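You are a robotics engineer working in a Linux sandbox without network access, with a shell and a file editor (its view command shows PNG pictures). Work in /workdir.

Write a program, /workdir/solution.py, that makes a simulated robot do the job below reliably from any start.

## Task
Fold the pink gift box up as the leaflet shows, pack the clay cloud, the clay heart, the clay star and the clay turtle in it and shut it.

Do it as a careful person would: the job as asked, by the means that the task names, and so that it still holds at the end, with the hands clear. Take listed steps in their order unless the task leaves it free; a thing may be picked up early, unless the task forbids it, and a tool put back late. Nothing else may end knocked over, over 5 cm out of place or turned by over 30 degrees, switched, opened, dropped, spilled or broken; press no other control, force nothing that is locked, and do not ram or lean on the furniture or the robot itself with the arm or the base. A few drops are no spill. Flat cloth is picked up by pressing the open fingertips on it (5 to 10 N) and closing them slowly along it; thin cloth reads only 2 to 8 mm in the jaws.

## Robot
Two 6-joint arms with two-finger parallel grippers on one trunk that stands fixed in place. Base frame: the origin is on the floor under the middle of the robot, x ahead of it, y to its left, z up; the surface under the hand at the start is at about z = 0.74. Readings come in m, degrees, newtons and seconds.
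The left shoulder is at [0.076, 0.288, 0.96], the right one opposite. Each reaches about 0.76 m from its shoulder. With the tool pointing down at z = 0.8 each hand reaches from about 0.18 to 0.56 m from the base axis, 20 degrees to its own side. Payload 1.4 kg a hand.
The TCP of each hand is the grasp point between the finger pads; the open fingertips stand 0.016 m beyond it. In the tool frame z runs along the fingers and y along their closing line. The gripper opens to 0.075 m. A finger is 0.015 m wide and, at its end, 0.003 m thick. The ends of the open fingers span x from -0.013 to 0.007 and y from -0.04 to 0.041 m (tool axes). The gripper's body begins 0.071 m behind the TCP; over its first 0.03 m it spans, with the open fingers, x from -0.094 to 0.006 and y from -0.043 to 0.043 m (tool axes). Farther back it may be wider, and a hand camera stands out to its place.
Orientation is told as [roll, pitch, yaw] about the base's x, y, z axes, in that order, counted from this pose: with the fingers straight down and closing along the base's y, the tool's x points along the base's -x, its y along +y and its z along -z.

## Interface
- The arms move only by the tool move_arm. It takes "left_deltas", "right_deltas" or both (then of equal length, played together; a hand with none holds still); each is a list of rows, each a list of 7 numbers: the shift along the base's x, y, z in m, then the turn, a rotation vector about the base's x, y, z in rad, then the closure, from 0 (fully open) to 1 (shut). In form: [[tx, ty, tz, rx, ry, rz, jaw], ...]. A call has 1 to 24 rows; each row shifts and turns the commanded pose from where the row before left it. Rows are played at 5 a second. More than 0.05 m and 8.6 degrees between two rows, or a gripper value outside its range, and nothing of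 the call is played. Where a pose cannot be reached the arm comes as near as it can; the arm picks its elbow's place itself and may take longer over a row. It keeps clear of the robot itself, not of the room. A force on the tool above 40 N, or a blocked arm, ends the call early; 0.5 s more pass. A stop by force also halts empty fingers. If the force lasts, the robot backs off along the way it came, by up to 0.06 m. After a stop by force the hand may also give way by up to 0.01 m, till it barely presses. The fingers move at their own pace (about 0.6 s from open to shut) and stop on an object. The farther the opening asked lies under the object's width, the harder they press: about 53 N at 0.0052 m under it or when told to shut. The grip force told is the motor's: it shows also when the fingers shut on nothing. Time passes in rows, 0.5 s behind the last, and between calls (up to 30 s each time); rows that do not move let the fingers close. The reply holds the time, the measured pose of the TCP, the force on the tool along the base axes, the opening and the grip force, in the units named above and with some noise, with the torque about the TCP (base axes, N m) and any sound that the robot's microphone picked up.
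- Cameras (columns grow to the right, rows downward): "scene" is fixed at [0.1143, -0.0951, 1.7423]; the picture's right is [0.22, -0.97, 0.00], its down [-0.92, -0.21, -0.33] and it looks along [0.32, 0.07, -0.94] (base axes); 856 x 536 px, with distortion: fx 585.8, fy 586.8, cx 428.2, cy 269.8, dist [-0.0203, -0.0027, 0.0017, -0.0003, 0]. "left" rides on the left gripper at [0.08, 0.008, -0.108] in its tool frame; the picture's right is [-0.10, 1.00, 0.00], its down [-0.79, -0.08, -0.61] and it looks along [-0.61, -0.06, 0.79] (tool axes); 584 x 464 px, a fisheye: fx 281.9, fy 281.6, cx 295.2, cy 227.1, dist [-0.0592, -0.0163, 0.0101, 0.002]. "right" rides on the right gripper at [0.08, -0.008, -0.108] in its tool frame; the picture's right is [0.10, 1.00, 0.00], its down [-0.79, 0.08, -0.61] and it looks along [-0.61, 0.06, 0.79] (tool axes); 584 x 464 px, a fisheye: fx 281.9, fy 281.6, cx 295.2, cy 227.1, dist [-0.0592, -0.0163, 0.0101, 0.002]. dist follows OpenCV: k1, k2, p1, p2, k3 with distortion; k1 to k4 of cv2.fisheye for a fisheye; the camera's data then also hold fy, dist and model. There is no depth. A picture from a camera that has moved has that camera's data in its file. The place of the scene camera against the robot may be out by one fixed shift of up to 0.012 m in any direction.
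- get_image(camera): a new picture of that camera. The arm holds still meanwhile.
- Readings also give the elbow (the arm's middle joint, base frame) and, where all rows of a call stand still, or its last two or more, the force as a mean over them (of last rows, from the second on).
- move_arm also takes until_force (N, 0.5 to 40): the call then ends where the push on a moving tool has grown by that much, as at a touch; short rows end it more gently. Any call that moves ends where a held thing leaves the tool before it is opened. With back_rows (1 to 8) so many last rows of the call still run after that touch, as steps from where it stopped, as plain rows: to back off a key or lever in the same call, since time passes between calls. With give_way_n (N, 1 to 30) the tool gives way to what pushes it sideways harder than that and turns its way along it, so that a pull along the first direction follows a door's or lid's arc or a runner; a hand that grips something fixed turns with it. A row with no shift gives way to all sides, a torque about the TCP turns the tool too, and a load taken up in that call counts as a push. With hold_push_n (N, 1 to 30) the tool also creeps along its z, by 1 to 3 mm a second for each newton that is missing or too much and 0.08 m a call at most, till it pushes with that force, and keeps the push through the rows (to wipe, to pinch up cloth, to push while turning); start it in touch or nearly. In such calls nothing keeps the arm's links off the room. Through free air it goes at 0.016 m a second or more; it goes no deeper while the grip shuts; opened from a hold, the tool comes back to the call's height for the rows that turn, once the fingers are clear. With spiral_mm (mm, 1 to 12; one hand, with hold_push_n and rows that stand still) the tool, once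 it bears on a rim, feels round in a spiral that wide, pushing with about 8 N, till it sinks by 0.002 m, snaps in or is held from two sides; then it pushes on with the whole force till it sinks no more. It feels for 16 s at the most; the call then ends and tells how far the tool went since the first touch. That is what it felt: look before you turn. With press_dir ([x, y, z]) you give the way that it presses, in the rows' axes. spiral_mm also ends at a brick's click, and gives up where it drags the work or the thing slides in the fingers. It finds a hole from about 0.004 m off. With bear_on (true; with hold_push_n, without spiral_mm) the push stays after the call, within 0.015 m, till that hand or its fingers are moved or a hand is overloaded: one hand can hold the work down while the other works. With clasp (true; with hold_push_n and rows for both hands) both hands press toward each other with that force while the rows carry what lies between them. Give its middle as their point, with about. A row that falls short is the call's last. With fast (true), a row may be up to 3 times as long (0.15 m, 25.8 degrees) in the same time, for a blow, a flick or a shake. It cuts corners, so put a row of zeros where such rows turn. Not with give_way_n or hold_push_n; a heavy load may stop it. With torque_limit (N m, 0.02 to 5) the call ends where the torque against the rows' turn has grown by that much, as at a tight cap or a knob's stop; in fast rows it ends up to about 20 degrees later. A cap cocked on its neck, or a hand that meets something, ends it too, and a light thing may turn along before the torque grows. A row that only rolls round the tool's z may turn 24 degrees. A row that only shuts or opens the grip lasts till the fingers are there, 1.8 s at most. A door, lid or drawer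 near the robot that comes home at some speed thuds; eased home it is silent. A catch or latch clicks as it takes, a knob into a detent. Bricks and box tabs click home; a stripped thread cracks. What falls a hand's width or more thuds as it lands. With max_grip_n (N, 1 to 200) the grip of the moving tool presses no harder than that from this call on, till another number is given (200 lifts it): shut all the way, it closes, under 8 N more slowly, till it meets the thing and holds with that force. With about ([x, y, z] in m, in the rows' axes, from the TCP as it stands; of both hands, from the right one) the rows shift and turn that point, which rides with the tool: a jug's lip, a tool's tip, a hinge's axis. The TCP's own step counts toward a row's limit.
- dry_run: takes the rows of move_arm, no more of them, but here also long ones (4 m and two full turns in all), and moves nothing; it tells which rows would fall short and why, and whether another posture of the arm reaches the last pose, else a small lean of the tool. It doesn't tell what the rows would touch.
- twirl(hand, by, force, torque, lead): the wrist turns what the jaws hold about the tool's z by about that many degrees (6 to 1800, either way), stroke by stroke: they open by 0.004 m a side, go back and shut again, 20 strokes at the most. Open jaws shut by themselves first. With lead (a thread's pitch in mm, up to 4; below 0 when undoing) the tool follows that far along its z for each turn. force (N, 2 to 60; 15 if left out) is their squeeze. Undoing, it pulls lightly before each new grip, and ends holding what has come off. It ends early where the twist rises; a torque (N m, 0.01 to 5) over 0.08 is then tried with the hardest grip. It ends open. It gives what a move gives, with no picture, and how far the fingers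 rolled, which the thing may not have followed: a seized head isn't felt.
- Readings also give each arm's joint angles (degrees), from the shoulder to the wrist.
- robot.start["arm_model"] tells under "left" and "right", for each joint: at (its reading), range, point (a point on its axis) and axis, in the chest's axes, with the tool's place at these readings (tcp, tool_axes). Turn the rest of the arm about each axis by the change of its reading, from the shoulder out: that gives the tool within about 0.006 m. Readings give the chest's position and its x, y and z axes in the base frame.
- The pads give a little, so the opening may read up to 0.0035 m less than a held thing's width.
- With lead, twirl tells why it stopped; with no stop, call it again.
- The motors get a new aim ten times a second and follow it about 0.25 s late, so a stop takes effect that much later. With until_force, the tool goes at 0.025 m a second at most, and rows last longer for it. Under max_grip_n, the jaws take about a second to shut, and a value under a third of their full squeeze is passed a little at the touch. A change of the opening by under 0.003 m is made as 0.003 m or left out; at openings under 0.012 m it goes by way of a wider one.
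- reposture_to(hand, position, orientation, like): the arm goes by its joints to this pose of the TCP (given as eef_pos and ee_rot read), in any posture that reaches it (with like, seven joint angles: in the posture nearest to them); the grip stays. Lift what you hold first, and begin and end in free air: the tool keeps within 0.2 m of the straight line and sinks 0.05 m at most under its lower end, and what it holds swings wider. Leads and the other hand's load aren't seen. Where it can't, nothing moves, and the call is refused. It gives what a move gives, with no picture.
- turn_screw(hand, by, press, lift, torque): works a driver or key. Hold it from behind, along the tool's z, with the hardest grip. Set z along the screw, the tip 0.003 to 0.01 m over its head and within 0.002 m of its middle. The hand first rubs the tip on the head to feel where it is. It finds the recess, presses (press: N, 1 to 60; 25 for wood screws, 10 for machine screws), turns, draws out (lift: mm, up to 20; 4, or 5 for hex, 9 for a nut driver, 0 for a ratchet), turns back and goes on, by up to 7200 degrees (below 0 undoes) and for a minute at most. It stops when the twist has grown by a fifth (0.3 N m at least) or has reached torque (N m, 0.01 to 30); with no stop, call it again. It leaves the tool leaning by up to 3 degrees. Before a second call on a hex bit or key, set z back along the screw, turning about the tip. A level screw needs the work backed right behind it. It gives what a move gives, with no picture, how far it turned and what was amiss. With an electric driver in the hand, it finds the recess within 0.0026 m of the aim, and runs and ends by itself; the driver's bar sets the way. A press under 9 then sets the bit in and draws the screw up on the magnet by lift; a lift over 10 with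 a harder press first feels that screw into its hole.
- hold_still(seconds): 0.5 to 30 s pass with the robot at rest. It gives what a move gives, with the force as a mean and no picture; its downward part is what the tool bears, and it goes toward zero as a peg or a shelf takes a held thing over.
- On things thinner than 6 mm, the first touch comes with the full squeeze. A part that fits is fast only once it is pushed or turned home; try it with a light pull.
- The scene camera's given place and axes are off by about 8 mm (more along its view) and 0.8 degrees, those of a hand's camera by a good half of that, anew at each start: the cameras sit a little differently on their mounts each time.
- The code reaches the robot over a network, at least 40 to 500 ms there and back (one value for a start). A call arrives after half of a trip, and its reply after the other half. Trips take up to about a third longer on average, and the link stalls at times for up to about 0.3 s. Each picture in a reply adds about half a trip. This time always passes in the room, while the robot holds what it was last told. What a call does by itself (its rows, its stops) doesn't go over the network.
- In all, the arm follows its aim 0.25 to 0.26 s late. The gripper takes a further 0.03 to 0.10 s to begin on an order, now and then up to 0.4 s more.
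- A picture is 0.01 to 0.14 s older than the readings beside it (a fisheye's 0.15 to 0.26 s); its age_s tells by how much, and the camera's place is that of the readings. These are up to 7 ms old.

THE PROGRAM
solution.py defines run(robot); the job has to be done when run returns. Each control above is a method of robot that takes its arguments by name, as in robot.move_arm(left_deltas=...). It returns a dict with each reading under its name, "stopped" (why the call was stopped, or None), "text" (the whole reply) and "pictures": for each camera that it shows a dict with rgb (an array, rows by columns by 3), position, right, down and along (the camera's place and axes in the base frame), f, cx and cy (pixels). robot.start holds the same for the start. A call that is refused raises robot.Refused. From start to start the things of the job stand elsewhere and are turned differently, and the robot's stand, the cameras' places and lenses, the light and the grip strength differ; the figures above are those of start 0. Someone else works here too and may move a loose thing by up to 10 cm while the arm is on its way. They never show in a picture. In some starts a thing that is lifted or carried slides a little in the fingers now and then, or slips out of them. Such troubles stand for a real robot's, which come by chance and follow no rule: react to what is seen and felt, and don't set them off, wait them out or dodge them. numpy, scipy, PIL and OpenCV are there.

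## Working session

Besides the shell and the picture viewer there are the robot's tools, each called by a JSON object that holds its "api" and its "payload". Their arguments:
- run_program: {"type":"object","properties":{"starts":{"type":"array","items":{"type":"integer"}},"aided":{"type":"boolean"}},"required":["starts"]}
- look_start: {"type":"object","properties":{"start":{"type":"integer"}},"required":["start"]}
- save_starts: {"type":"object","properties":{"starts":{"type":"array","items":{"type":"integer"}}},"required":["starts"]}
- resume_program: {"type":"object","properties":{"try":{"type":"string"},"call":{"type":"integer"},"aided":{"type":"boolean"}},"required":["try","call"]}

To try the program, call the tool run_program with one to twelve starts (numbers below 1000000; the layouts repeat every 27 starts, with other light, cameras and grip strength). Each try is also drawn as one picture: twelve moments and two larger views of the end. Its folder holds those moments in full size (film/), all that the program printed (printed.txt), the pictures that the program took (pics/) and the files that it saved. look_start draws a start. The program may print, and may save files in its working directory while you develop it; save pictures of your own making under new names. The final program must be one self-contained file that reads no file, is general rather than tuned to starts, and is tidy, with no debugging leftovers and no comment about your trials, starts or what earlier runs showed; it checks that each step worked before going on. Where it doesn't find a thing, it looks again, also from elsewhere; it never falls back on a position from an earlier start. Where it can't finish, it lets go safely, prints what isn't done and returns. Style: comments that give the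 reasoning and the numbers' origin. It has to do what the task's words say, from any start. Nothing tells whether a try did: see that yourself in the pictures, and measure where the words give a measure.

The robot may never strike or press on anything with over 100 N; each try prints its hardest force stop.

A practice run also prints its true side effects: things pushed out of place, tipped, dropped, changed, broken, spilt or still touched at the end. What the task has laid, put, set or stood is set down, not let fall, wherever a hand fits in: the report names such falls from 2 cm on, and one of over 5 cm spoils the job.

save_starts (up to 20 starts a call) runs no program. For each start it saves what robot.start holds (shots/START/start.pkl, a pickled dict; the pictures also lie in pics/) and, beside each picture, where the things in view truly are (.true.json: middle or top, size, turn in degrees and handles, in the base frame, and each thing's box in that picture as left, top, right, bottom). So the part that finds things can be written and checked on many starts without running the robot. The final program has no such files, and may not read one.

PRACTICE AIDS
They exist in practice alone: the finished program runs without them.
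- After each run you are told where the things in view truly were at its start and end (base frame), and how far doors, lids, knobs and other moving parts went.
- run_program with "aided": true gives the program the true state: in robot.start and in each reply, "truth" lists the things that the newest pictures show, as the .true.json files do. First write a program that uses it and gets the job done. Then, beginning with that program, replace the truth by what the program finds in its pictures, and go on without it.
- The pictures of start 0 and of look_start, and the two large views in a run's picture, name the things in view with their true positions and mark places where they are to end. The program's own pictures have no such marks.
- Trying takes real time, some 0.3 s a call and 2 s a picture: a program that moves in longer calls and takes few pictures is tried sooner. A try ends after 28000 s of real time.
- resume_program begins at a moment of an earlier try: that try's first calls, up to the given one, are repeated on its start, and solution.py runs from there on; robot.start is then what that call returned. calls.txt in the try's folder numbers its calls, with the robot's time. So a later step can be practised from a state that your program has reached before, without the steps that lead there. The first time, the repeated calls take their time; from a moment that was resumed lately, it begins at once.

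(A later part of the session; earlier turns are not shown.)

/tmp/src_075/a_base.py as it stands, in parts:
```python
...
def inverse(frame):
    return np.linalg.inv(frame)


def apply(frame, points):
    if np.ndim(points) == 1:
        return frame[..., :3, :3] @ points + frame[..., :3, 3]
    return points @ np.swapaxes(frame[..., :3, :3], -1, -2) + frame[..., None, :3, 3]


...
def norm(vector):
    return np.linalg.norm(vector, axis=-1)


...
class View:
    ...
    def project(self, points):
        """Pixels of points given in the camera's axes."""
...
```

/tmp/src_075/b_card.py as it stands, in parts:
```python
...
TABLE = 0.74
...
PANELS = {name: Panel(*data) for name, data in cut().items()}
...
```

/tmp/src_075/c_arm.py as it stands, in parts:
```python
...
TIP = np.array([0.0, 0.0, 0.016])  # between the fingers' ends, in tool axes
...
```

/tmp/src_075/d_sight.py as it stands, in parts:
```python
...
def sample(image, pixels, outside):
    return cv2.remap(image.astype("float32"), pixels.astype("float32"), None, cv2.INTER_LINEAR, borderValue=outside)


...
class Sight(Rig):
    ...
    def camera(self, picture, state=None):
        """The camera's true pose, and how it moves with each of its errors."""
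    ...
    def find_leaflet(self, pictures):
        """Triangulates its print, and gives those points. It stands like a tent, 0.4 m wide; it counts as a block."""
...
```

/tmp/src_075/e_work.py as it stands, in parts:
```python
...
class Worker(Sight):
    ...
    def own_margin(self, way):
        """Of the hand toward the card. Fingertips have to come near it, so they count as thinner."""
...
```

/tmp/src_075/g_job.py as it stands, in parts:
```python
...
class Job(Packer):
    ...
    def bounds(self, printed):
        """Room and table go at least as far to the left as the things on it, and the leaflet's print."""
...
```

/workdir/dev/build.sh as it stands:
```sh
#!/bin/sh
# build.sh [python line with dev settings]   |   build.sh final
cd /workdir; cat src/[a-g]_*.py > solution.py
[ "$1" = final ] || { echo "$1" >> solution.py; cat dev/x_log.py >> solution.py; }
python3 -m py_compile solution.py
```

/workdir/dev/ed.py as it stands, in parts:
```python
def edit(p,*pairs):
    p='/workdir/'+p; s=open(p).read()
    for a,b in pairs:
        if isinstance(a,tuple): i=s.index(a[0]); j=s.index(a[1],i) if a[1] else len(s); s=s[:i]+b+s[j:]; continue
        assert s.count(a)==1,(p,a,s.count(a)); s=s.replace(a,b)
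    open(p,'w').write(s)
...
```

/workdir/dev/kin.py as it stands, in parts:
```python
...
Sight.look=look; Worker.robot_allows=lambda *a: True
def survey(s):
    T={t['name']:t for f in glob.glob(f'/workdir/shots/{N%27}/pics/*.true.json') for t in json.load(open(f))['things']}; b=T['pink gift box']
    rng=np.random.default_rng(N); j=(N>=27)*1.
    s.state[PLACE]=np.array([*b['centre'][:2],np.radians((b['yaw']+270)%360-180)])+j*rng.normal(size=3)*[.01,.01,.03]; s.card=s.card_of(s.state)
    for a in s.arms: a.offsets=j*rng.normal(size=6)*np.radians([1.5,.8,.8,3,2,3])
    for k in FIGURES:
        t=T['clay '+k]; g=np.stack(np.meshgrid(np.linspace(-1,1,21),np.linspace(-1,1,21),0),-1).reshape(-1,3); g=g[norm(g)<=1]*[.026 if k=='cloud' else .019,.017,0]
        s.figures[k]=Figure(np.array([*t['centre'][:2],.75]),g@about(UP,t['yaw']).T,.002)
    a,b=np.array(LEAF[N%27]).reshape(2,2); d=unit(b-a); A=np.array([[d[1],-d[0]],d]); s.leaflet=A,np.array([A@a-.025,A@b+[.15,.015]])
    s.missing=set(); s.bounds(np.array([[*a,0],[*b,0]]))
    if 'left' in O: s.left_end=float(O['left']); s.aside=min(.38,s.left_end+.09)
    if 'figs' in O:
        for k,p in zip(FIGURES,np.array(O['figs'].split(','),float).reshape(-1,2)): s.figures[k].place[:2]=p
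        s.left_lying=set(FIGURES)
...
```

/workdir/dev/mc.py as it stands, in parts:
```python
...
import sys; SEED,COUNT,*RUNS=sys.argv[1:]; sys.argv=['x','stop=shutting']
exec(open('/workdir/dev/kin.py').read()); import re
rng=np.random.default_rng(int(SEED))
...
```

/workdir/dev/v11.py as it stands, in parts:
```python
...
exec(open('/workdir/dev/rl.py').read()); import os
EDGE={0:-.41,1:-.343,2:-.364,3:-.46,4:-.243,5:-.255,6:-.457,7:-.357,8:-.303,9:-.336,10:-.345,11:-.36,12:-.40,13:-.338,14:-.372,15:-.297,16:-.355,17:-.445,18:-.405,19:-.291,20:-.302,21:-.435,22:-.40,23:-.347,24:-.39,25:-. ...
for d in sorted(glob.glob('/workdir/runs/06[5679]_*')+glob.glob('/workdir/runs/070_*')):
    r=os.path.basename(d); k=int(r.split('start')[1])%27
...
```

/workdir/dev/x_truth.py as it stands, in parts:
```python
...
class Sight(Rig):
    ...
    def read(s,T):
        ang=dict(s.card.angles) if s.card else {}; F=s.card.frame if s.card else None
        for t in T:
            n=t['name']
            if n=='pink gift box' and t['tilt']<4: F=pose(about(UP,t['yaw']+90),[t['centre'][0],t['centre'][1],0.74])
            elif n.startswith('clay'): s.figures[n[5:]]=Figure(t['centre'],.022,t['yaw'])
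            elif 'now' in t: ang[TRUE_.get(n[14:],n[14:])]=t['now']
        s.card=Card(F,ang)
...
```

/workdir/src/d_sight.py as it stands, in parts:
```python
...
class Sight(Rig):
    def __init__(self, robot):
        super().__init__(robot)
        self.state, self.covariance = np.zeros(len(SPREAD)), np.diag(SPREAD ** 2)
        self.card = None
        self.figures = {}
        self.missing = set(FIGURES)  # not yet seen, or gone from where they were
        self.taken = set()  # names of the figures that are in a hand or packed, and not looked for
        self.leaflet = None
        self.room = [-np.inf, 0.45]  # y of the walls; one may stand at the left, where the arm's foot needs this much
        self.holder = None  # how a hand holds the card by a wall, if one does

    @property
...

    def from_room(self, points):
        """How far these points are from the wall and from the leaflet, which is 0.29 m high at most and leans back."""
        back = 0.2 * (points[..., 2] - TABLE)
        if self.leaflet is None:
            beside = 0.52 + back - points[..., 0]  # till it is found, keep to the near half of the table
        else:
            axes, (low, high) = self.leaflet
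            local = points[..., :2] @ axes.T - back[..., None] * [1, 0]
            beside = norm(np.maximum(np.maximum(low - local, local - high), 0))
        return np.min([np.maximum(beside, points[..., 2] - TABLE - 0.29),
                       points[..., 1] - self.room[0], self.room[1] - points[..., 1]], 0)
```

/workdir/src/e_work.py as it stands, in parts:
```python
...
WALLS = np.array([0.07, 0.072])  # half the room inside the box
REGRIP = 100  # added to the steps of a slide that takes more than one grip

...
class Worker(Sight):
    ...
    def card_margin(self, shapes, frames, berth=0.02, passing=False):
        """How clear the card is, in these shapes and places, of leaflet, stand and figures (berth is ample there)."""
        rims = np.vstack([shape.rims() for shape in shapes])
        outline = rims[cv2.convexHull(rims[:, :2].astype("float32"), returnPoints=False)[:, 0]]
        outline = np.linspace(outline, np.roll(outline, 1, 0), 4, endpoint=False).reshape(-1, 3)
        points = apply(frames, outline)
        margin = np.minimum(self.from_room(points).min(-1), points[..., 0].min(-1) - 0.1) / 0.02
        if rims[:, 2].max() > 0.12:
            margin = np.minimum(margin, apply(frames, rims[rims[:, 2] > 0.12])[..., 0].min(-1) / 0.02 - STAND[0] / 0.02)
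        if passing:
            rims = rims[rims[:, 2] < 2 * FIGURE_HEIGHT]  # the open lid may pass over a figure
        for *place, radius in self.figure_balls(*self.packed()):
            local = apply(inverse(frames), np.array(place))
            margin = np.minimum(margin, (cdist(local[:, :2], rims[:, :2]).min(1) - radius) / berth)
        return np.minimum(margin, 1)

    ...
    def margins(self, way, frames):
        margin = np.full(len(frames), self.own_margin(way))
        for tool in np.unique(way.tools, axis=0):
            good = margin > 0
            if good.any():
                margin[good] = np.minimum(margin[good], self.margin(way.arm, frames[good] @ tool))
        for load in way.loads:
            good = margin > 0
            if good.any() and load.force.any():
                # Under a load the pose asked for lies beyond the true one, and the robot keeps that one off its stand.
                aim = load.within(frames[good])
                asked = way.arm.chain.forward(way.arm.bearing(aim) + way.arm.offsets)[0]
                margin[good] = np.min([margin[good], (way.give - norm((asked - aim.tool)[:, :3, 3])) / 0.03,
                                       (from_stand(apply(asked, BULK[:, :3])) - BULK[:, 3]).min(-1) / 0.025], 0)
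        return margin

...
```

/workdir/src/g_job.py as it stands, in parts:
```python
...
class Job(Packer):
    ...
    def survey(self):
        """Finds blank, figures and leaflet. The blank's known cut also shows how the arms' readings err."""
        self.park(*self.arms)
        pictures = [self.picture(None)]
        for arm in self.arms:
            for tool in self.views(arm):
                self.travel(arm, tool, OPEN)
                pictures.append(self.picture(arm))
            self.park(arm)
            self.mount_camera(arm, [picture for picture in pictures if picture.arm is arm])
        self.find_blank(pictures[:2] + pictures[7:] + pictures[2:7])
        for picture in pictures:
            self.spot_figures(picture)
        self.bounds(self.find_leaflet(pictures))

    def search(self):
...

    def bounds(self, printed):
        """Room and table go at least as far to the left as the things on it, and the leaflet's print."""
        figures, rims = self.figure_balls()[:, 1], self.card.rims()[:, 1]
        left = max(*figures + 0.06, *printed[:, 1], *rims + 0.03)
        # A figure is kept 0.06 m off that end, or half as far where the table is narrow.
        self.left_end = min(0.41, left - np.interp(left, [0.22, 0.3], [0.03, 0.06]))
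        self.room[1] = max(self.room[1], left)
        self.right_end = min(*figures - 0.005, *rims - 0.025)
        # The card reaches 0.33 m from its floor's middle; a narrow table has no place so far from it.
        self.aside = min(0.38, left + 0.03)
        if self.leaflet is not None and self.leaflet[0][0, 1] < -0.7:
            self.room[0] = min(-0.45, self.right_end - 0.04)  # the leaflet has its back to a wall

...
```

```bash
cd /workdir && cat dev/ed.py; python3 - <<'E'
exec(open('/workdir/dev/ed.py').read())
edit(D,
('''        self.holder = None  # how a hand holds the card by a wall, if one does
''','''        self.table = -np.inf, np.inf  # y of its edges
        self.holder = None  # how a hand holds the card by a wall, if one does
'''),
('''    def from_room(self, points):
''','''    def find_edge(self, pictures, known):
        """The y of the table's right edge, which lies past a known one. Only there do all pictures darken alike."""
        lines, votes = known - np.arange(-0.02, 0.3, 0.004), 0
        grid = np.stack(np.broadcast_arrays(np.linspace(0.3, 0.7, 21)[:, None], lines, TABLE), -1)
        for picture in pictures:
            local = apply(inverse(self.camera(picture)[0]), grid)
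            pixels = picture.project(local)
            plain = (sample(picture.unknown | picture.pink, pixels, 1) < 0.1) & (local[..., 2] > 0.25 * norm(local))
            light = np.where(plain, np.log(sample(picture.bright, pixels, 0) + 4), np.nan)
            votes += np.nan_to_num(np.clip(light[:, :-3] - light[:, 3:], -0.2, 0.2)).sum(0)
        # A picture that shows the whole edge gives 4 votes.
        return lines[votes.argmax() + 1 if votes.max() > 5 else -1]

    def from_edge(self, points):
        """How far these points are from falling off the table, at the least."""
        return np.minimum(points[..., 1] - self.table[0], self.table[1] - points[..., 1]).min(-1, initial=1)

    def from_room(self, points):
'''))
edit(E,
('''REGRIP = 100 ''','''BORNE = np.vstack([PANELS["floor"].rim, [0.13, 0, 0]])  # the table has to bear these; the weight lies at x = 0.07
REGRIP = 100 '''),
('''        margin = np.minimum(self.from_room(points).min(-1), points[..., 0].min(-1) - 0.1) / 0.02
''','''        margin = np.min([self.from_room(points).min(-1) / 0.02, (points[..., 0].min(-1) - 0.1) / 0.02,
                         self.from_edge(apply(frames, BORNE)) / 0.03], 0)
'''),
('''"""How clear the card is, in these shapes and places, of leaflet, stand and figures (berth is ample there)."""''',
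 '''"""How clear the card is, in these shapes and places, of leaflet, stand, edge and figures (berth is ample)."""'''),
('''        margin = np.full(len(frames), self.own_margin(way))
''','''        tips = apply(way.tools, TIP)
        # Fingertips that bear on flat card need the table under it.
        margin = np.minimum(self.own_margin(way), self.from_edge(apply(frames, tips[tips[:, 2] < 0.012])) / 0.02)
'''))
edit(G,
('''        self.bounds(self.find_leaflet(pictures))
''','''        self.bounds(self.find_leaflet(pictures), pictures)
'''),
('''    def bounds(self, printed):''','''    def bounds(self, printed, pictures):'''),
('''        # The card reaches 0.33 m from''','''        self.table = self.find_edge(pictures, self.right_end), left
        # The card reaches 0.33 m from'''))
E
grep -n "^def apply" -A8 src/a_base.py; cat dev/x_truth.py | sed -n 6p | cut -c1-200
python3 - <<'E'
s=open('/workdir/dev/kin.py').read()
s=s.replace("s.bounds(np.array([[*a,0],[*b,0]]))","s.find_edge=lambda *a: EDGE[N%27]; s.bounds(np.array([[*a,0],[*b,0]]),[])")
s=s.replace("def survey(s):","EDGE={0:-.41,1:-.343,2:-.364,3:-.46,4:-.243,5:-.255,6:-.457,7:-.357,8:-.303,9:-.336,10:-.345,11:-.36,12:-.40,13:-.338,14:-.372,15:-.297,16:-.355,17:-.445,18:-.405,19:-.291,20:-.302,21:-.435,22:-.40,23:-.347,24:-.39,25:-.339,26:-.44}\ndef survey(s):")
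open('/workdir/dev/kin.py','w').write(s)
E
awk 'length>120{print FILENAME": "FNR}' src/*.py; time dev/kin.sh "4 5 31 8 3 15" v=1
```

```text
def edit(p,*pairs):
    p='/workdir/'+p; s=open(p).read()
    for a,b in pairs:
        if isinstance(a,tuple): i=s.index(a[0]); j=s.index(a[1],i) if a[1] else len(s); s=s[:i]+b+s[j:]; continue
        assert s.count(a)==1,(p,a,s.count(a)); s=s.replace(a,b)
    open(p,'w').write(s)
A,B,C,D,E,F,G=['src/%s.py'%n for n in ('a_base','b_card','c_arm','d_sight','e_work','f_steps','g_job')]
62:def apply(frame, points):
63-    if np.ndim(points) == 1:
64-        return frame[..., :3, :3] @ points + frame[..., :3, 3]
65-    return points @ np.swapaxes(frame[..., :3, :3], -1, -2) + frame[..., None, :3, 3]
66-
67-
68-def hinge(point, axis, degrees):
69-    rotation = turn(np.radians(degrees) * np.asarray(axis))
70-    return pose(rotation, point - rotation @ point)
LEAF={0:(.60,.06,.58,.5),1:(.54,.1,.65,.5),2:(.64,.16,.66,.56),3:(.65,-.21,1.05,-.21),4:(.45,.22,.53,.6),5:(.59,.22,.66,.6),6:(.61,-.01,.69,.42),7:(.65,.16,.66,.56),8:(.65,.14,.66,.54),9:(.59,.12,.6,.
4 ok 165s robot 1093s putuas pustas pustas rafisi:1.45@0.40,-0.04,18 rafisi:1.00@0.40,-0.04,18 ralesi:0.82@0.38,-0.08,-42 fo4ea:0.67@0.38,-0.08,-42 fo3ea:0.65@0.40,-0.08,-132 fo2ea:0.36@0.46,-0.04,158 fo1ea:0.40@0.40,-0.10,38 rafr:0.22@0.42,-0.10,38 rofrov:0.34@0.48,-0.10,-42 raba:0.77@0.48,-0.08,-62 belewi:0.60@0.42,-0.04,-122 beriwi:0.40@0.50,-0.04,148 befl:0.69@0.42,-0.12,88 pacl:0.88@0.38,-0.08,88 past patu pahe shli:0.56@0.40,-0.08,88
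5 ok 191s robot 1059s puheas putuas putuas pustas pustas rafisi:1.73@0.39,0.04,-13 rafisi:0.94@0.41,0.04,-13 rarisi:0.84@0.41,-0.04,17 fo4ea:0.56@0.41,-0.04,17 fo3ea:0.56@0.41,-0.12,107 fo2ea:0.38@0.45,-0.08,-153 fo1ea:0.52@0.45,-0.08,-93 rafr:0.54@0.47,-0.08,-103 rofrov:0.65@0.45,-0.10,-73 raba:0.78@0.47,-0.08,-63 belewi:0.61@0.43,-0.04,-123 beriwi:0.40@0.51,-0.04,147 befl:0.81@0.47,-0.02,87 pacl:0.89@0.43,-0.04,97 pahe patu past shli:0.70@0.41,-0.04,87
31 ok 165s robot 1094s putuas pustas pustas rafisi:1.59@0.40,-0.06,-11 rafisi:0.92@0.38,-0.06,9 ralesi:0.84@0.40,-0.08,-41 fo4ea:0.67@0.40,-0.08,-41 fo3ea:0.65@0.40,-0.06,-131 fo2ea:0.36@0.46,-0.04,159 fo1ea:0.38@0.40,-0.10,29 rafr:0.12@0.44,-0.10,39 rofrov:0.33@0.48,-0.10,-41 raba:0.76@0.48,-0.06,-61 belewi:0.61@0.44,0.00,-131 beriwi:0.42@0.46,-0.02,139 befl:0.71@0.42,-0.12,89 pacl:0.88@0.38,-0.08,89 past patu pahe shli:0.58@0.40,-0.08,89
8 ok 197s robot 1075s puclas <s r0.55 l28 ro-0 b22> pustas pustas <t r0.72 l64 ro-44 b22> putuas putuas rafisi:1.00@0.40,0.06,-26 rarisi:0.83@0.42,-0.07,4 fo4ea:0.57@0.46,-0.12,104 fo3ea:0.38@0.46,-0.07,-156 fo2ea:0.52@0.44,-0.07,-96 fo1ea:0.43@0.40,-0.09,14 rafr:0.50@0.44,-0.05,-46 rofrov:0.80@0.44,-0.05,-56 raba:0.79@0.44,-0.03,-56 belewi:0.63@0.46,0.03,-116 beriwi:0.40@0.54,0.03,154 befl:0.85@0.54,0.01,94 pahe:0.86@0.48,0.05,74 pacl past patu shli:0.68@0.44,0.07,84
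3 ok 147s robot 1195s <t r0.29 l40 ro29 b22> putuas pustas <hH r0.53 l38 ro-0 b22> puheas puheas rafisi:1.35@0.42,-0.04,0 rafisi:0.93@0.42,-0.06,10 ralesi:0.84@0.38,0.02,-10 fo4ea:0.61@0.40,0.02,-20 fo3ea:0.58@0.46,0.06,-100 fo2ea:0.38@0.44,-0.10,150 fo1ea:0.49@0.42,-0.10,70 rafr:0.42@0.54,0.00,100 rofrov:0.69@0.44,0.06,70 raba:0.65@0.36,-0.08,40 belewi:0.02@0.52,-0.14,100 beriwi:0.72@0.52,-0.14,120 befl:0.87@0.48,-0.10,80 past:0.88@0.46,-0.16,80 pahe:0.82@0.38,-0.08,50 patu <c r0.60 l36 ro-0 b22> pacl shli:0.29@0.38,0.00,40
15 ok 172s robot 1092s puheas putuas putuas <s r0.68 l56 ro39 b22> pustas pustas rafisi:0.94@0.41,-0.08,10 ralesi:0.85@0.39,-0.02,-20 fo4ea:0.54@0.39,0.02,-120 fo3ea:0.55@0.45,0.02,160 fo2ea:0.43@0.45,0.00,-90 fo1ea:0.41@0.39,-0.10,20 rafr:0.49@0.41,-0.08,-50 rofrov:0.80@0.43,-0.08,-60 raba:0.78@0.45,-0.06,-60 belewi:0.62@0.43,-0.02,-130 beriwi:0.42@0.51,-0.02,150 befl:0.85@0.53,-0.04,90 pacl:0.83@0.45,0.00,130 pahe patu past shli:0.66@0.41,0.02,100
real	9m23.435s
user	16m45.457s
sys	0m9.645s
```

```bash
cd /workdir; grep -n -A14 "STEP.*rolling" runs/069_start102/log.txt | cut -c1-220 | head -60; echo; grep -n -B3 -A12 "STEP.*rolling" runs/070_start102/log.txt | cut -c1-220 | head -30
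```

```text
140:STEP 465 t=977 rolling the front over
141-   plan  left [  0.48  -0.12 -40.65] score 0.32 (None, 0.04) 31.8s
142-   look 474 r ok 168/6 [-12 -15  -2] 
143-   look 483 r ok 162/4 [ -6 -18  -3] 
144-   look 487 l ok 132/2 [ -7 -18  -3] 
145-MID 520
146-Trouble in rolling the front over: the inner wall is not down
147-   at 523 [('front', 2017), ('lock', 2766), ('lock', 2032)]
148-   rebase 527 left [-3.  3. -6.] [ 0.2  1.2 -0.4]
149-   look 534 s ok 207/0 x7 [ -7 -17  -2] inner=2+17 rim=37-14
150-   look 542 rls ok 680/5 x7 [ -6 -16  -3] inner=2+22 rim=37-20
151-  state [  0.486  -0.127 -40.531] front=56 rim=16 inner=24 back=5 ls=78 lfe=83 lbe=89 rs=76 rfe=82 rbe=88
152:STEP 542 t=1105 rolling the front over
153-   plan  left [  0.43  -0.13 -60.53] score 0.66 (None, 0.08) 22.6s
154-   look 546 l ok 105/7 [ -6 -16  -2] inner=2+22 rim=37-20
155-   look 556 r ok 176/3 [ -8 -14  -2] rim=36-20 inner=2+21
156-   look 560 l ok 94/1 [ -8 -15  -2] rim=36-19 inner=2+20
157-MID 590
158-Trouble in rolling the front over: the inner wall is not down
159-   at 593 [('front', 2017), ('lock', 2766), ('lock', 2032)]
160-   look 604 s ok 193/24 x7 [ -6 -15  -2] inner=1+23 rim=50-21
161-   look 612 rls ok 557/76 x7 [ -6 -15  -2] inner=1+24 rim=50-20 ls=90-11
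162-  state [  0.433  -0.13  -60.251] front=55 rim=30 inner=25 back=4 ls=79 lfe=84 lbe=89 rs=76 rfe=83 rbe=88
163:STEP 612 t=1222 rolling the front over
164-   plan  left [  0.45  -0.05 -40.25] score 0.47 (None, 0.04) 25.6s
165-   look 616 l ok 100/9 [ -6 -15  -2] inner=1+23 rim=50-20 ls=90-11
166-   look 626 r ok 120/16 [ -3 -13  -2] ls=90-10 inner=1+24 rim=49-20
167-   look 631 l ok 113/4 [ -4 -13  -2] rim=49-19 ls=90-10 inner=1+23
168-MID 661
169-Trouble in rolling the front over: the inner wall is not down
170-   at 664 [('front', 2017), ('lock', 2766), ('lock', 2032)]
171-   look 676 s ok 192/26 x7 [ -3 -16  -2] inner=1+36 rim=52-32
172-   look 684 rls ok 601/30 x7 [ -3 -15  -2] inner=1+26 rim=52-22 ls=90-8
173-  state [  0.456  -0.06  -43.256] front=56 rim=29 inner=27 back=4 ls=82 lfe=85 lbe=90 rs=76 rfe=83 rbe=88
174:STEP 684 t=1347 rolling the front over
175-   plan  left [  0.36  -0.04 -93.26] score 0.01 (None, 0.04) 21.8s
176-   look 689 r ok 125/1 [ -2 -14  -2] inner=1+25 rim=52-22 ls=90-5
177-   look 698 r ok 117/0 [ -4 -11  -3] inner=1+23 rim=52-22
178-   look 702 l ok 90/4 [ -4 -12  -3] rim=52-22 inner=1+23
179-MID 728
180-Trouble in rolling the front over: the inner wall is not down
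181-   at 731 [('front', 2017), ('lock', 2766), ('lock', 2032)]
182-   look 743 s ok 201/1 x7 [ -2 -11  -2] rim=30+23 inner=63-8
183-   look 751 rls ok 529/3 x7 [ -2 -10  -2] 
184-  state [  0.358  -0.042 -92.348] front=56 rim=27 inner=66 back=4 ls=90 lfe=85 lbe=89 rs=77 rfe=83 rbe=88
185:STEP 751 t=1464 rolling the front over
186-   plan  left [  0.4   -0.02 -42.35] score 0.48 (None, 0.04) 23.3s
187-   look 756 l ok 133/11 [ -2 -10  -2] 
188-   look 767 r ok 158/1 [ -3 -11  -2] 
189-   look 772 l ok 146/1 [ -2 -13  -2] 
190-MID 787
191-Trouble in rolling the front over: the inner wall is not down
192-   at 790 [('front', 2017), ('lock', 2766), ('lock', 2032)]
193-   look 802 s ok 214/1 x7 [ -1 -12  -3] inner=64-6
194-   look 810 rls ok 647/4 x7 [ -1 -12  -3] rim=26+16 inner=64-15
195-  state [  0.4    -0.026 -42.922] front=54 rim=41 inner=49 back=4 ls=90 lfe=87 lbe=90 rs=76 rfe=83 rbe=89
196:STEP 810 t=1578 rolling the front over
197-   plan  left [  0.4   -0.03 -42.92] score 0.44 (None, 0.08) 20.3s
198-   look 814 r ok 130/1 [ -1 -12  -3] inner=64-15 rim=26+15
199-   look 818 l ok 139/1 [ -2 -13  -3] inner=64-14 rim=26+14

120-   look 373 r ok 82/4 [ -2 -16  -4] 
121-   look 386 r ok 148/4 [ -4 -19  -2] 
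122-  state [  0.46   -0.051 109.946] front=38 back=4 ls=84 lfe=84 lbe=88 rs=86 rfe=83 rbe=90
123:STEP 386 t=810 rolling the front over
124-   plan  right [ 0.4  -0.07 89.95] score 0.33 (None, 0.04) 29.0s
125-   look 395 l ok 192/0 [ -2 -12  -2] 
126-   look 399 r ok 126/5 [ -4 -15  -3] 
127-MID 429
128-   !! 430 {'stopped': 'stopped in row 14 (right hand): the held thing left the tool; the commanded pose is now the measured one'}
129-   !! 437 {'heard': 'click, click'}
130-   look 449 l ok 199/6 [ -5 -14  -2] 
131-  state [ 0.406 -0.071 91.184] front=90 rim=90 inner=90 back=4 ls=90 lfe=90 lbe=85 rs=90 rfe=90 rbe=89
132-STEP 449 t=906 raising the back
133-   plan flap left [ 0.41 -0.13 91.18] score 0.76 ('front', 0.15) 4.3s
134-   look 454 r ok 164/3 [ -4 -15  -2] 
135-   look 461 l ok 106/0 [ -7 -15  -2] 
```

```bash
cd /workdir && for d in runs/067_* runs/069_* runs/070_*; do echo -n "$d: "; grep -c "STEP.*rolling" $d/log.txt | tr '\n' ' '; grep -B1 -A3 "STEP.*rolling" $d/log.txt | head -5 | grep -E "state|plan" | cut -c1-130 | tr '\n' ' '; echo; done | sed 's/runs\///; s/  */ /g' | cut -c1-220
```

```text
067_start57: 0 
067_start58: 1 state [ 0.36 -0.051 113.491] front=37 ls=84 lfe=84 lbe=89 rs=85 rfe=83 rbe=88 plan right [ 0.36 -0.05 113.49] score 0.50 (None, 0.04) 22.0s 
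067_start59: 1 state [ 0.449 -0.06 -44.411] front=39 back=5 ls=86 lfe=83 lbe=89 rs=83 rfe=82 rbe=89 plan left [ 0.45 -0.06 -54.41] score 0.77 (None, 0.08) 27.9s 
067_start63: 2 state [ 0.498 -0.074 108.491] front=37 back=5 ls=87 lfe=84 lbe=89 rs=87 rfe=84 rbe=90 plan right [ 0.44 -0.03 88.49] score 0.32 (None, 0.04) 27.4s 
067_start65: 1 state [ 0.396 -0.136 -59.354] front=38 ls=87 lfe=83 lbe=88 rs=90 rfe=83 rbe=89 plan left [ 0.4 -0.14 -69.35] score 0.80 (None, 0.08) 26.0s 
067_start67: 1 state [ 0.385 -0.102 -115.343] front=38 back=5 ls=86 lfe=83 lbe=89 rs=85 rfe=84 rbe=90 plan left [ 0.41 -0.1 -85.34] score 0.63 (None, 0.08) 27.6s 
067_start70: 1 state [ 0.39 -0.086 -51.549] front=39 back=6 ls=90 lfe=83 lbe=90 rs=86 rfe=83 rbe=90 plan left [ 0.39 -0.09 -71.55] score 0.77 (None, 0.08) 44.0s 
067_start73: 1 state [ 0.43 -0.096 -54.095] front=38 ls=85 lfe=84 lbe=90 rs=87 rfe=83 rbe=90 plan left [ 0.43 -0.1 -64.09] score 0.77 (None, 0.08) 44.5s 
067_start74: 1 state [ 0.447 -0.11 -50.165] front=39 back=5 ls=87 lfe=83 lbe=90 rs=83 rfe=82 rbe=90 plan left [ 0.45 -0.11 -60.17] score 0.80 (None, 0.08) 33.9s 
067_start76: 1 state [ 0.478 -0.042 104.173] front=38 back=5 ls=86 lfe=83 lbe=89 rs=84 rfe=83 rbe=87 plan right [ 0.44 -0.02 104.17] score 0.33 (None, 0.04) 28.4s 
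067_start77: 1 state [ 0.42 0.022 119.526] front=38 ls=86 lfe=84 lbe=92 rs=88 rfe=83 rbe=90 plan right [ 0.4 0. 109.53] score 0.20 (None, 0.04) 26.1s 
067_start80: 1 state [ 0.452 -0.074 108.496] front=39 ls=83 lfe=84 lbe=91 rs=87 rfe=83 rbe=89 plan right [ 0.43 -0.05 98.5 ] score 0.34 (None, 0.04) 22.5s 
069_start102: 7 state [ 0.458 -0.201 19.352] front=38 back=6 ls=74 lfe=80 lbe=89 rs=75 rfe=80 rbe=87 plan left [ 0.48 -0.12 -40.65] score 0.32 (None, 0.04) 31.8s 
069_start105: 1 state [ 0.428 -0.092 -125.45 ] front=37 back=6 ls=85 lfe=83 lbe=89 rs=86 rfe=84 rbe=90 plan left [ 0.41 -0.11 -85.45] score 0.62 (None, 0.08) 37.7s 
069_start106: 1 state [ 0.392 -0.125 -132.179] front=38 ls=85 lfe=83 lbe=89 rs=87 rfe=83 rbe=89 plan left [ 0.41 -0.12 -82.18] score 0.58 (None, 0.08) 35.8s 
069_start111: 0 
069_start123: 1 state [ 0.465 -0.044 110.022] front=39 back=5 ls=85 lfe=84 lbe=89 rs=85 rfe=83 rbe=90 plan right [ 0.39 -0.08 70.02] score 0.36 (None, 0.04) 33.7s 
069_start84: 0 
069_start85: 1 state [ 0.511 -0.138 22.664] front=38 ls=71 lfe=87 lbe=89 rs=85 rfe=83 rbe=90 plan left [ 0.49 -0.12 -37.34] score 0.32 (None, 0.04) 30.5s 
069_start86: 1 state [ 0.436 -0.114 -50.924] front=39 back=4 ls=82 lfe=81 lbe=90 rs=81 rfe=82 rbe=90 plan left [ 0.44 -0.11 -60.92] score 0.82 (None, 0.08) 38.9s 
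069_start90: 1 state [ 0.464 0.017 120.094] front=38 back=5 ls=84 lfe=84 lbe=92 rs=86 rfe=83 rbe=89 plan right [ 0.46 0.02 120.09] score 0.41 (None, 0.04) 43.3s 
069_start96: 1 state [ 0.381 -0.073 -50.887] front=38 inner=5 back=5 ls=85 lfe=84 lbe=90 rs=82 rfe=81 rbe=90 plan left [ 0.38 -0.07 -70.89] score 0.53 (None, 0.08) 45.6s 
069_start98: 1 state [ 0.442 -0.046 -45.652] front=38 ls=88 lfe=83 lbe=90 rs=84 rfe=83 rbe=87 plan left [ 0.44 -0.05 -55.65] score 0.80 (None, 0.08) 39.5s 
069_start99: 1 state [ 0.391 -0.097 -53.625] front=37 back=3 ls=91 lfe=84 lbe=90 rs=86 rfe=83 rbe=87 plan left [ 0.41 -0.1 -63.62] score 0.68 (None, 0.08) 32.5s 
070_start100: 1 state [ 0.402 -0.087 -51.974] front=30 back=6 ls=88 lfe=83 lbe=90 rs=89 rfe=83 rbe=90 plan left [ 0.42 -0.09 -61.97] score 0.80 (None, 0.08) 44.6s 
070_start101: 1 state [ 0.461 -0.07 -44.804] front=39 back=4 ls=87 lfe=83 lbe=89 rs=83 rfe=82 rbe=90 plan left [ 0.46 -0.07 -54.8 ] score 0.80 (None, 0.08) 35.7s 
070_start102: 1 state [ 0.46 -0.051 109.946] front=38 back=4 ls=84 lfe=84 lbe=88 rs=86 rfe=83 rbe=90 plan right [ 0.4 -0.07 89.95] score 0.33 (None, 0.04) 29.0s 
070_start106: 1 state [ 0.443 -0.022 98.284] front=39 back=4 ls=84 lfe=84 lbe=89 rs=86 rfe=82 rbe=90 plan right [ 0.44 -0.02 98.28] score 0.41 (None, 0.04) 26.6s 
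070_start111: 1 state [ 0.353 -0.118 -58.977] front=39 back=5 ls=85 lfe=83 lbe=89 rs=87 rfe=82 rbe=89 plan left [ 0.39 -0.1 -68.98] score 0.77 (None, 0.08) 47.9s 
070_start84: 1 state [ 0.376 -0.116 -55.824] front=38 back=6 ls=89 lfe=83 lbe=90 rs=86 rfe=82 rbe=90 plan left [ 0.4 -0.1 -65.82] score 0.78 (None, 0.08) 26.1s 
070_start85: 1 state [ 0.314 -0.194 -61.042] front=39 back=4 ls=87 lfe=84 lbe=89 rs=86 rfe=83 rbe=90 plan left [ 0.41 -0.15 -61.04] score 0.66 (None, 0.08) 33.1s 
070_start92: 1 state [ 0.388 0.041 124.769] front=38 back=5 ls=84 lfe=84 lbe=89 rs=87 rfe=83 rbe=89 plan right [ 0.37 0.04 124.77] score 0.28 (None, 0.08) 37.2s 
070_start94: 1 state [ 0.299 -0.151 -68.855] front=39 back=4 ls=86 lfe=81 lbe=89 rs=85 rfe=82 rbe=89 plan left [ 0.4 -0.15 -68.86] score 0.57 (None, 0.08) 39.3s 
070_start96: 0 
070_start97: 1 state [ 0.453 -0.043 -43.331] front=39 ls=87 lfe=82 lbe=90 rs=85 rfe=83 rbe=89 plan left [ 0.45 -0.04 -53.33] score 0.80 (None, 0.08) 34.1s 
070_start98: 1 state [ 0.468 -0.042 109.163] front=39 back=3 ls=85 lfe=83 lbe=88 rs=86 rfe=83 rbe=89 plan right [ 0.41 -0.04 109.16] score 0.31 (None, 0.04) 26.6s 
```

```bash
cd /workdir && cp -r src /tmp/src_076 && dev/build.sh "PEEK=False; STEERPEEK=True; STOP=lambda s,r,name: len(TROUBLES)>=9 or r.clock>2400"
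```

```text
(no output)
```

{"api": "run_program", "payload": {"starts": [129,112,156,183,139,166,140,143,150,138,154,135], "aided": true}}

```text
start 129: the program ran to its end; ended at 1605 s after 792 calls; force stops 0; side effects: none; picture: runs/076_start129/film.png
truly, at the start (base frame, m): pink gift box middle [0.367, -0.116, 0.741], turned -82.0 degrees; clay cloud middle [0.311, 0.134, 0.749], turned 121.0 degrees; pink gift box inside top [0.369, -0.116, 0.743], turned -82.0 degrees; clay heart middle [0.462, 0.165, 0.749], turned -142.0 degrees; clay star middle [0.402, -0.269, 0.749], turned -61.0 degrees; clay turtle middle [0.553, -0.316, 0.749], turned 120.0 degrees; pink gift box left front ear middle [0.247, -0.029, 0.741], turned to -0.0 degrees (shut 90.0, open 0.0); pink gift box left side middle [0.353, -0.015, 0.741], turned to -0.0 degrees (shut 90.0, open 0.0); pink gift box right front ear middle [0.274, -0.231, 0.741], turned to -0.0 degrees (shut 90.0, open 0.0); pink gift box front wall middle [0.261, -0.13, 0.741], turned to -0.0 degrees (shut 90.0, open 0.0); pink gift box right side middle [0.381, -0.217, 0.741], turned to -0.0 degrees (shut 90.0, open 0.0); pink gift box wall top middle [0.232, -0.134, 0.741], turned to -0.0 degrees (shut 90.0, open 0.0); pink gift box inner wall middle [0.204, -0.138, 0.741], turned to 0.0 degrees (shut 90.0, open 0.0); pink gift box left back ear middle [0.459, 0.0, 0.741], turned to 0.0 degrees (shut 90.0, open 0.0); pink gift box right back ear middle [0.487, -0.202, 0.741], turned to 0.0 degrees (shut 90.0, open 0.0); pink gift box back wall middle [0.473, -0.101, 0.741], turned to -0.0 degrees (shut 90.0, open 0.0)
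truly, at the end (base frame, m): pink gift box wall top middle [0.404, -0.119, 0.793], turned to 85.6 degrees (shut 90.0, open 0.0); pink gift box front wall middle [0.404, -0.122, 0.767], turned to 89.5 degrees (shut 90.0, open 0.0); pink gift box inner wall middle [0.404, -0.115, 0.768], turned to 93.6 degrees (shut 90.0, open 0.0); pink gift box left side middle [0.323, -0.045, 0.767], turned to 89.7 degrees (shut 90.0, open 0.0); pink gift box left lid wing middle [0.328, -0.04, 0.769], turned to 92.0 degrees (shut 90.0, open 0.0); pink gift box lid middle [0.399, -0.033, 0.789], turned to 94.8 degrees (shut 90.0, open 0.0); pink gift box left back ear middle [0.346, 0.035, 0.767], turned to 89.5 degrees (shut 90.0, open 0.0); pink gift box back wall middle [0.394, 0.042, 0.767], turned to 87.7 degrees (shut 90.0, open 0.0); pink gift box right side middle [0.475, -0.036, 0.767], turned to 90.6 degrees (shut 90.0, open 0.0); box leaflet middle [0.641, 0.277, 0.873], turned -97.0 degrees
truly, parts that move: pink gift box left front ear turns from 90 (shut) to 0 (open) degrees: -0 at the start, -27.8 to 141.9 on the way, 89.6 at the end; pink gift box left side turns from 90 (shut) to 0 (open) degrees: -0 at the start, -0 to 148.4 on the way, 89.7 at the end; pink gift box right front ear turns from 90 (shut) to 0 (open) degrees: -0 at the start, -22.1 to 141.7 on the way, 89.6 at the end; pink gift box front wall turns from 90 (shut) to 0 (open) degrees: -0 at the start, -25.4 to 91.7 on the way, 89.5 at the end; pink gift box right side turns from 90 (shut) to 0 (open) degrees: -0 at the start, -0.7 to 146.1 on the way, 90.6 at the end; pink gift box wall top turns from 90 (shut) to 0 (open) degrees: -0 at the start, -7 to 97.3 on the way, 85.6 at the end; pink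 gift box inner wall turns from 90 (shut) to 0 (open) degrees: 0 at the start, -5.8 to 107.9 on the way, 93.6 at the end; pink gift box left back ear turns from 90 (shut) to 0 (open) degrees: 0 at the start, -28.1 to 150.5 on the way, 89.5 at the end
Trouble in raising the front: the right hand has no hold of the card
Trouble in raising the front: the card does not look as it should
Trouble in rolling the front over: the left hand cannot reach that far
Trouble in packing the heart: the heart is not in the left hand
The box is folded, packed and shut.

start 112: the program ran to its end; ended at 1899 s after 920 calls; force stops 0; side effects: none; picture: runs/076_start112/film.png
truly, at the start (base frame, m): pink gift box middle [0.302, 0.079, 0.741], turned -102.0 degrees; clay cloud middle [0.352, 0.308, 0.749], turned -136.0 degrees; pink gift box inside top [0.303, 0.079, 0.743], turned -102.0 degrees; clay heart middle [0.331, 0.42, 0.749], turned -89.0 degrees; clay star middle [0.572, -0.137, 0.749], turned 153.0 degrees; clay turtle middle [0.294, -0.099, 0.749], turned -35.0 degrees; pink gift box right side middle [0.281, -0.021, 0.741], turned to -0.0 degrees (shut 90.0, open 0.0); pink gift box right front ear middle [0.176, 0.001, 0.741], turned to -0.0 degrees (shut 90.0, open 0.0); pink gift box right back ear middle [0.386, -0.042, 0.741], turned to 0.0 degrees (shut 90.0, open 0.0); pink gift box front wall middle [0.197, 0.101, 0.741], turned to -0.0 degrees (shut 90.0, open 0.0); pink gift box back wall middle [0.407, 0.058, 0.741], turned to -0.0 degrees (shut 90.0, open 0.0); pink gift box wall top middle [0.168, 0.107, 0.741], turned to -0.0 degrees (shut 90.0, open 0.0); pink gift box left side middle [0.322, 0.179, 0.741], turned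 to -0.0 degrees (shut 90.0, open 0.0); pink gift box inner wall middle [0.14, 0.112, 0.741], turned to -0.0 degrees (shut 90.0, open 0.0); pink gift box left front ear middle [0.217, 0.201, 0.741], turned to -0.0 degrees (shut 90.0, open 0.0); pink gift box left back ear middle [0.427, 0.158, 0.741], turned to 0.0 degrees (shut 90.0, open 0.0)
truly, at the end (base frame, m): pink gift box middle [0.294, 0.115, 0.741], turned 11.0 degrees; clay cloud middle [0.31, 0.163, 0.752], turned 42.0 degrees; pink gift box inside top [0.294, 0.117, 0.743], turned 11.0 degrees; clay heart middle [0.259, 0.134, 0.752], turned -109.0 degrees; clay star middle [0.27, 0.081, 0.752], turned 21.0 degrees; clay turtle middle [0.324, 0.1, 0.752], turned 86.0 degrees; pink gift box left lid wing middle [0.186, 0.311, 0.764], turned to 93.2 degrees (shut 90.0, open 0.0); pink gift box right lid wing middle [0.326, 0.337, 0.764], turned to 92.1 degrees (shut 90.0, open 0.0); pink gift box lid flap middle [0.241, 0.402, 0.766], turned to 73.6 degrees (shut 90.0, open 0.0); pink gift box lid middle [0.256, 0.321, 0.744], turned to -0.3 degrees (shut 90.0, open 0.0); pink gift box left back ear middle [0.231, 0.191, 0.766], turned to 74.2 degrees (shut 90.0, open 0.0); pink gift box right back ear middle [0.327, 0.204, 0.767], turned to 83.6 degrees (shut 90.0, open 0.0); pink gift box back wall middle [0.275, 0.221, 0.742], turned to 1.5 degrees (shut 90.0, open 0.0); pink gift box left side middle [0.22, 0.102, 0.767], turned to 91.2 degrees (shut 90.0, open 0.0); pink gift box right side middle [0.369, 0.129, 0.767], turned to 90.3 degrees (shut 90.0, open 0.0); box leaflet middle [0.442, 0.49, 0.873], turned -161.0 degrees
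truly, parts that move: pink gift box right side turns from 90 (shut) to 0 (open) degrees: -0 at the start, -1.7 to 153.4 on the way, 90.3 at the end; pink gift box right front ear turns from 90 (shut) to 0 (open) degrees: -0 at the start, -54.5 to 140.6 on the way, 89.6 at the end; pink gift box right back ear turns from 90 (shut) to 0 (open) degrees: 0 at the start, -54.4 to 145.6 on the way, 83.6 at the end; pink gift box front wall turns from 90 (shut) to 0 (open) degrees: -0 at the start, -2.1 to 90.7 on the way, 89.5 at the end; pink gift box back wall turns from 90 (shut) to 0 (open) degrees: -0 at the start, -2.8 to 35.1 on the way, 1.5 at the end; pink gift box wall top turns from 90 (shut) to 0 (open) degrees: -0 at the start, -0 to 96.8 on the way, 86.5 at the end; pink gift box left side turns from 90 (shut) to 0 (open) degrees: -0 at the start, -0 to 146.6 on the way, 91.2 at the end; pink gift box inner wall turns from 90 (shut) to 0 (open) degrees: -0 at the start, -0.1 to 111.2 on the way, 92.7 at the end
Trouble in raising the left side: the card does not look as it should
Trouble in packing the heart: stopped in row 17 (left hand): the held thing left the tool; the commanded pose is now the measured 
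Trouble in packing the heart: the heart is not in the right hand
Trouble in packing the cloud: the card does not look as it should
Trouble in packing the heart: the heart is not in the left hand
Trouble in packing the heart: the heart is not in the left hand
Trouble in packing the heart: the heart is not in the left hand
Trouble in shutting the lid: no way to reach it
Trouble in shutting the lid: no way to reach it
DEV STOP before shutting the lid

start 156: the program ran to its end; ended at 1715 s after 790 calls; force stops 0; side effects: none; picture: runs/076_start156/film.png
truly, at the start (base frame, m): pink gift box middle [0.367, -0.116, 0.741], turned -82.0 degrees; clay cloud middle [0.311, 0.134, 0.749], turned 121.0 degrees; pink gift box inside top [0.369, -0.116, 0.743], turned -82.0 degrees; clay heart middle [0.462, 0.165, 0.749], turned -142.0 degrees; clay star middle [0.402, -0.269, 0.749], turned -61.0 degrees; clay turtle middle [0.553, -0.316, 0.749], turned 120.0 degrees; pink gift box left side middle [0.353, -0.015, 0.741], turned to -0.0 degrees (shut 90.0, open 0.0); pink gift box left front ear middle [0.247, -0.029, 0.741], turned to -0.0 degrees (shut 90.0, open 0.0); pink gift box left back ear middle [0.459, 0.0, 0.741], turned to 0.0 degrees (shut 90.0, open 0.0); pink gift box front wall middle [0.261, -0.13, 0.741], turned to -0.0 degrees (shut 90.0, open 0.0); pink gift box right front ear middle [0.274, -0.231, 0.741], turned to -0.0 degrees (shut 90.0, open 0.0); pink gift box wall top middle [0.232, -0.134, 0.741], turned to -0.0 degrees (shut 90.0, open 0.0); pink gift box inner wall middle [0.204, -0.138, 0.741], turned to 0.0 degrees (shut 90.0, open 0.0); pink gift box right side middle [0.381, -0.217, 0.741], turned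 to -0.0 degrees (shut 90.0, open 0.0); pink gift box back wall middle [0.473, -0.101, 0.741], turned to -0.0 degrees (shut 90.0, open 0.0); pink gift box right back ear middle [0.487, -0.202, 0.741], turned to 0.0 degrees (shut 90.0, open 0.0)
truly, at the end (base frame, m): pink gift box wall top middle [0.387, -0.128, 0.793], turned to 82.9 degrees (shut 90.0, open 0.0); pink gift box front wall middle [0.387, -0.131, 0.767], turned to 89.5 degrees (shut 90.0, open 0.0); pink gift box inner wall middle [0.388, -0.124, 0.768], turned to 96.3 degrees (shut 90.0, open 0.0); pink gift box lid flap middle [0.388, -0.119, 0.771], turned to 87.2 degrees (shut 90.0, open 0.0); pink gift box left side middle [0.32, -0.041, 0.767], turned to 89.6 degrees (shut 90.0, open 0.0); pink gift box left lid wing middle [0.326, -0.037, 0.773], turned to 92.2 degrees (shut 90.0, open 0.0); pink gift box lid middle [0.397, -0.043, 0.792], turned to 92.5 degrees (shut 90.0, open 0.0); pink gift box left back ear middle [0.358, 0.034, 0.767], turned to 89.4 degrees (shut 90.0, open 0.0); pink gift box right side middle [0.473, -0.059, 0.767], turned to 90.0 degrees (shut 90.0, open 0.0); pink gift box back wall middle [0.406, 0.032, 0.767], turned to 87.5 degrees (shut 90.0, open 0.0); box leaflet middle [0.641, 0.277, 0.873], turned -97.0 degrees
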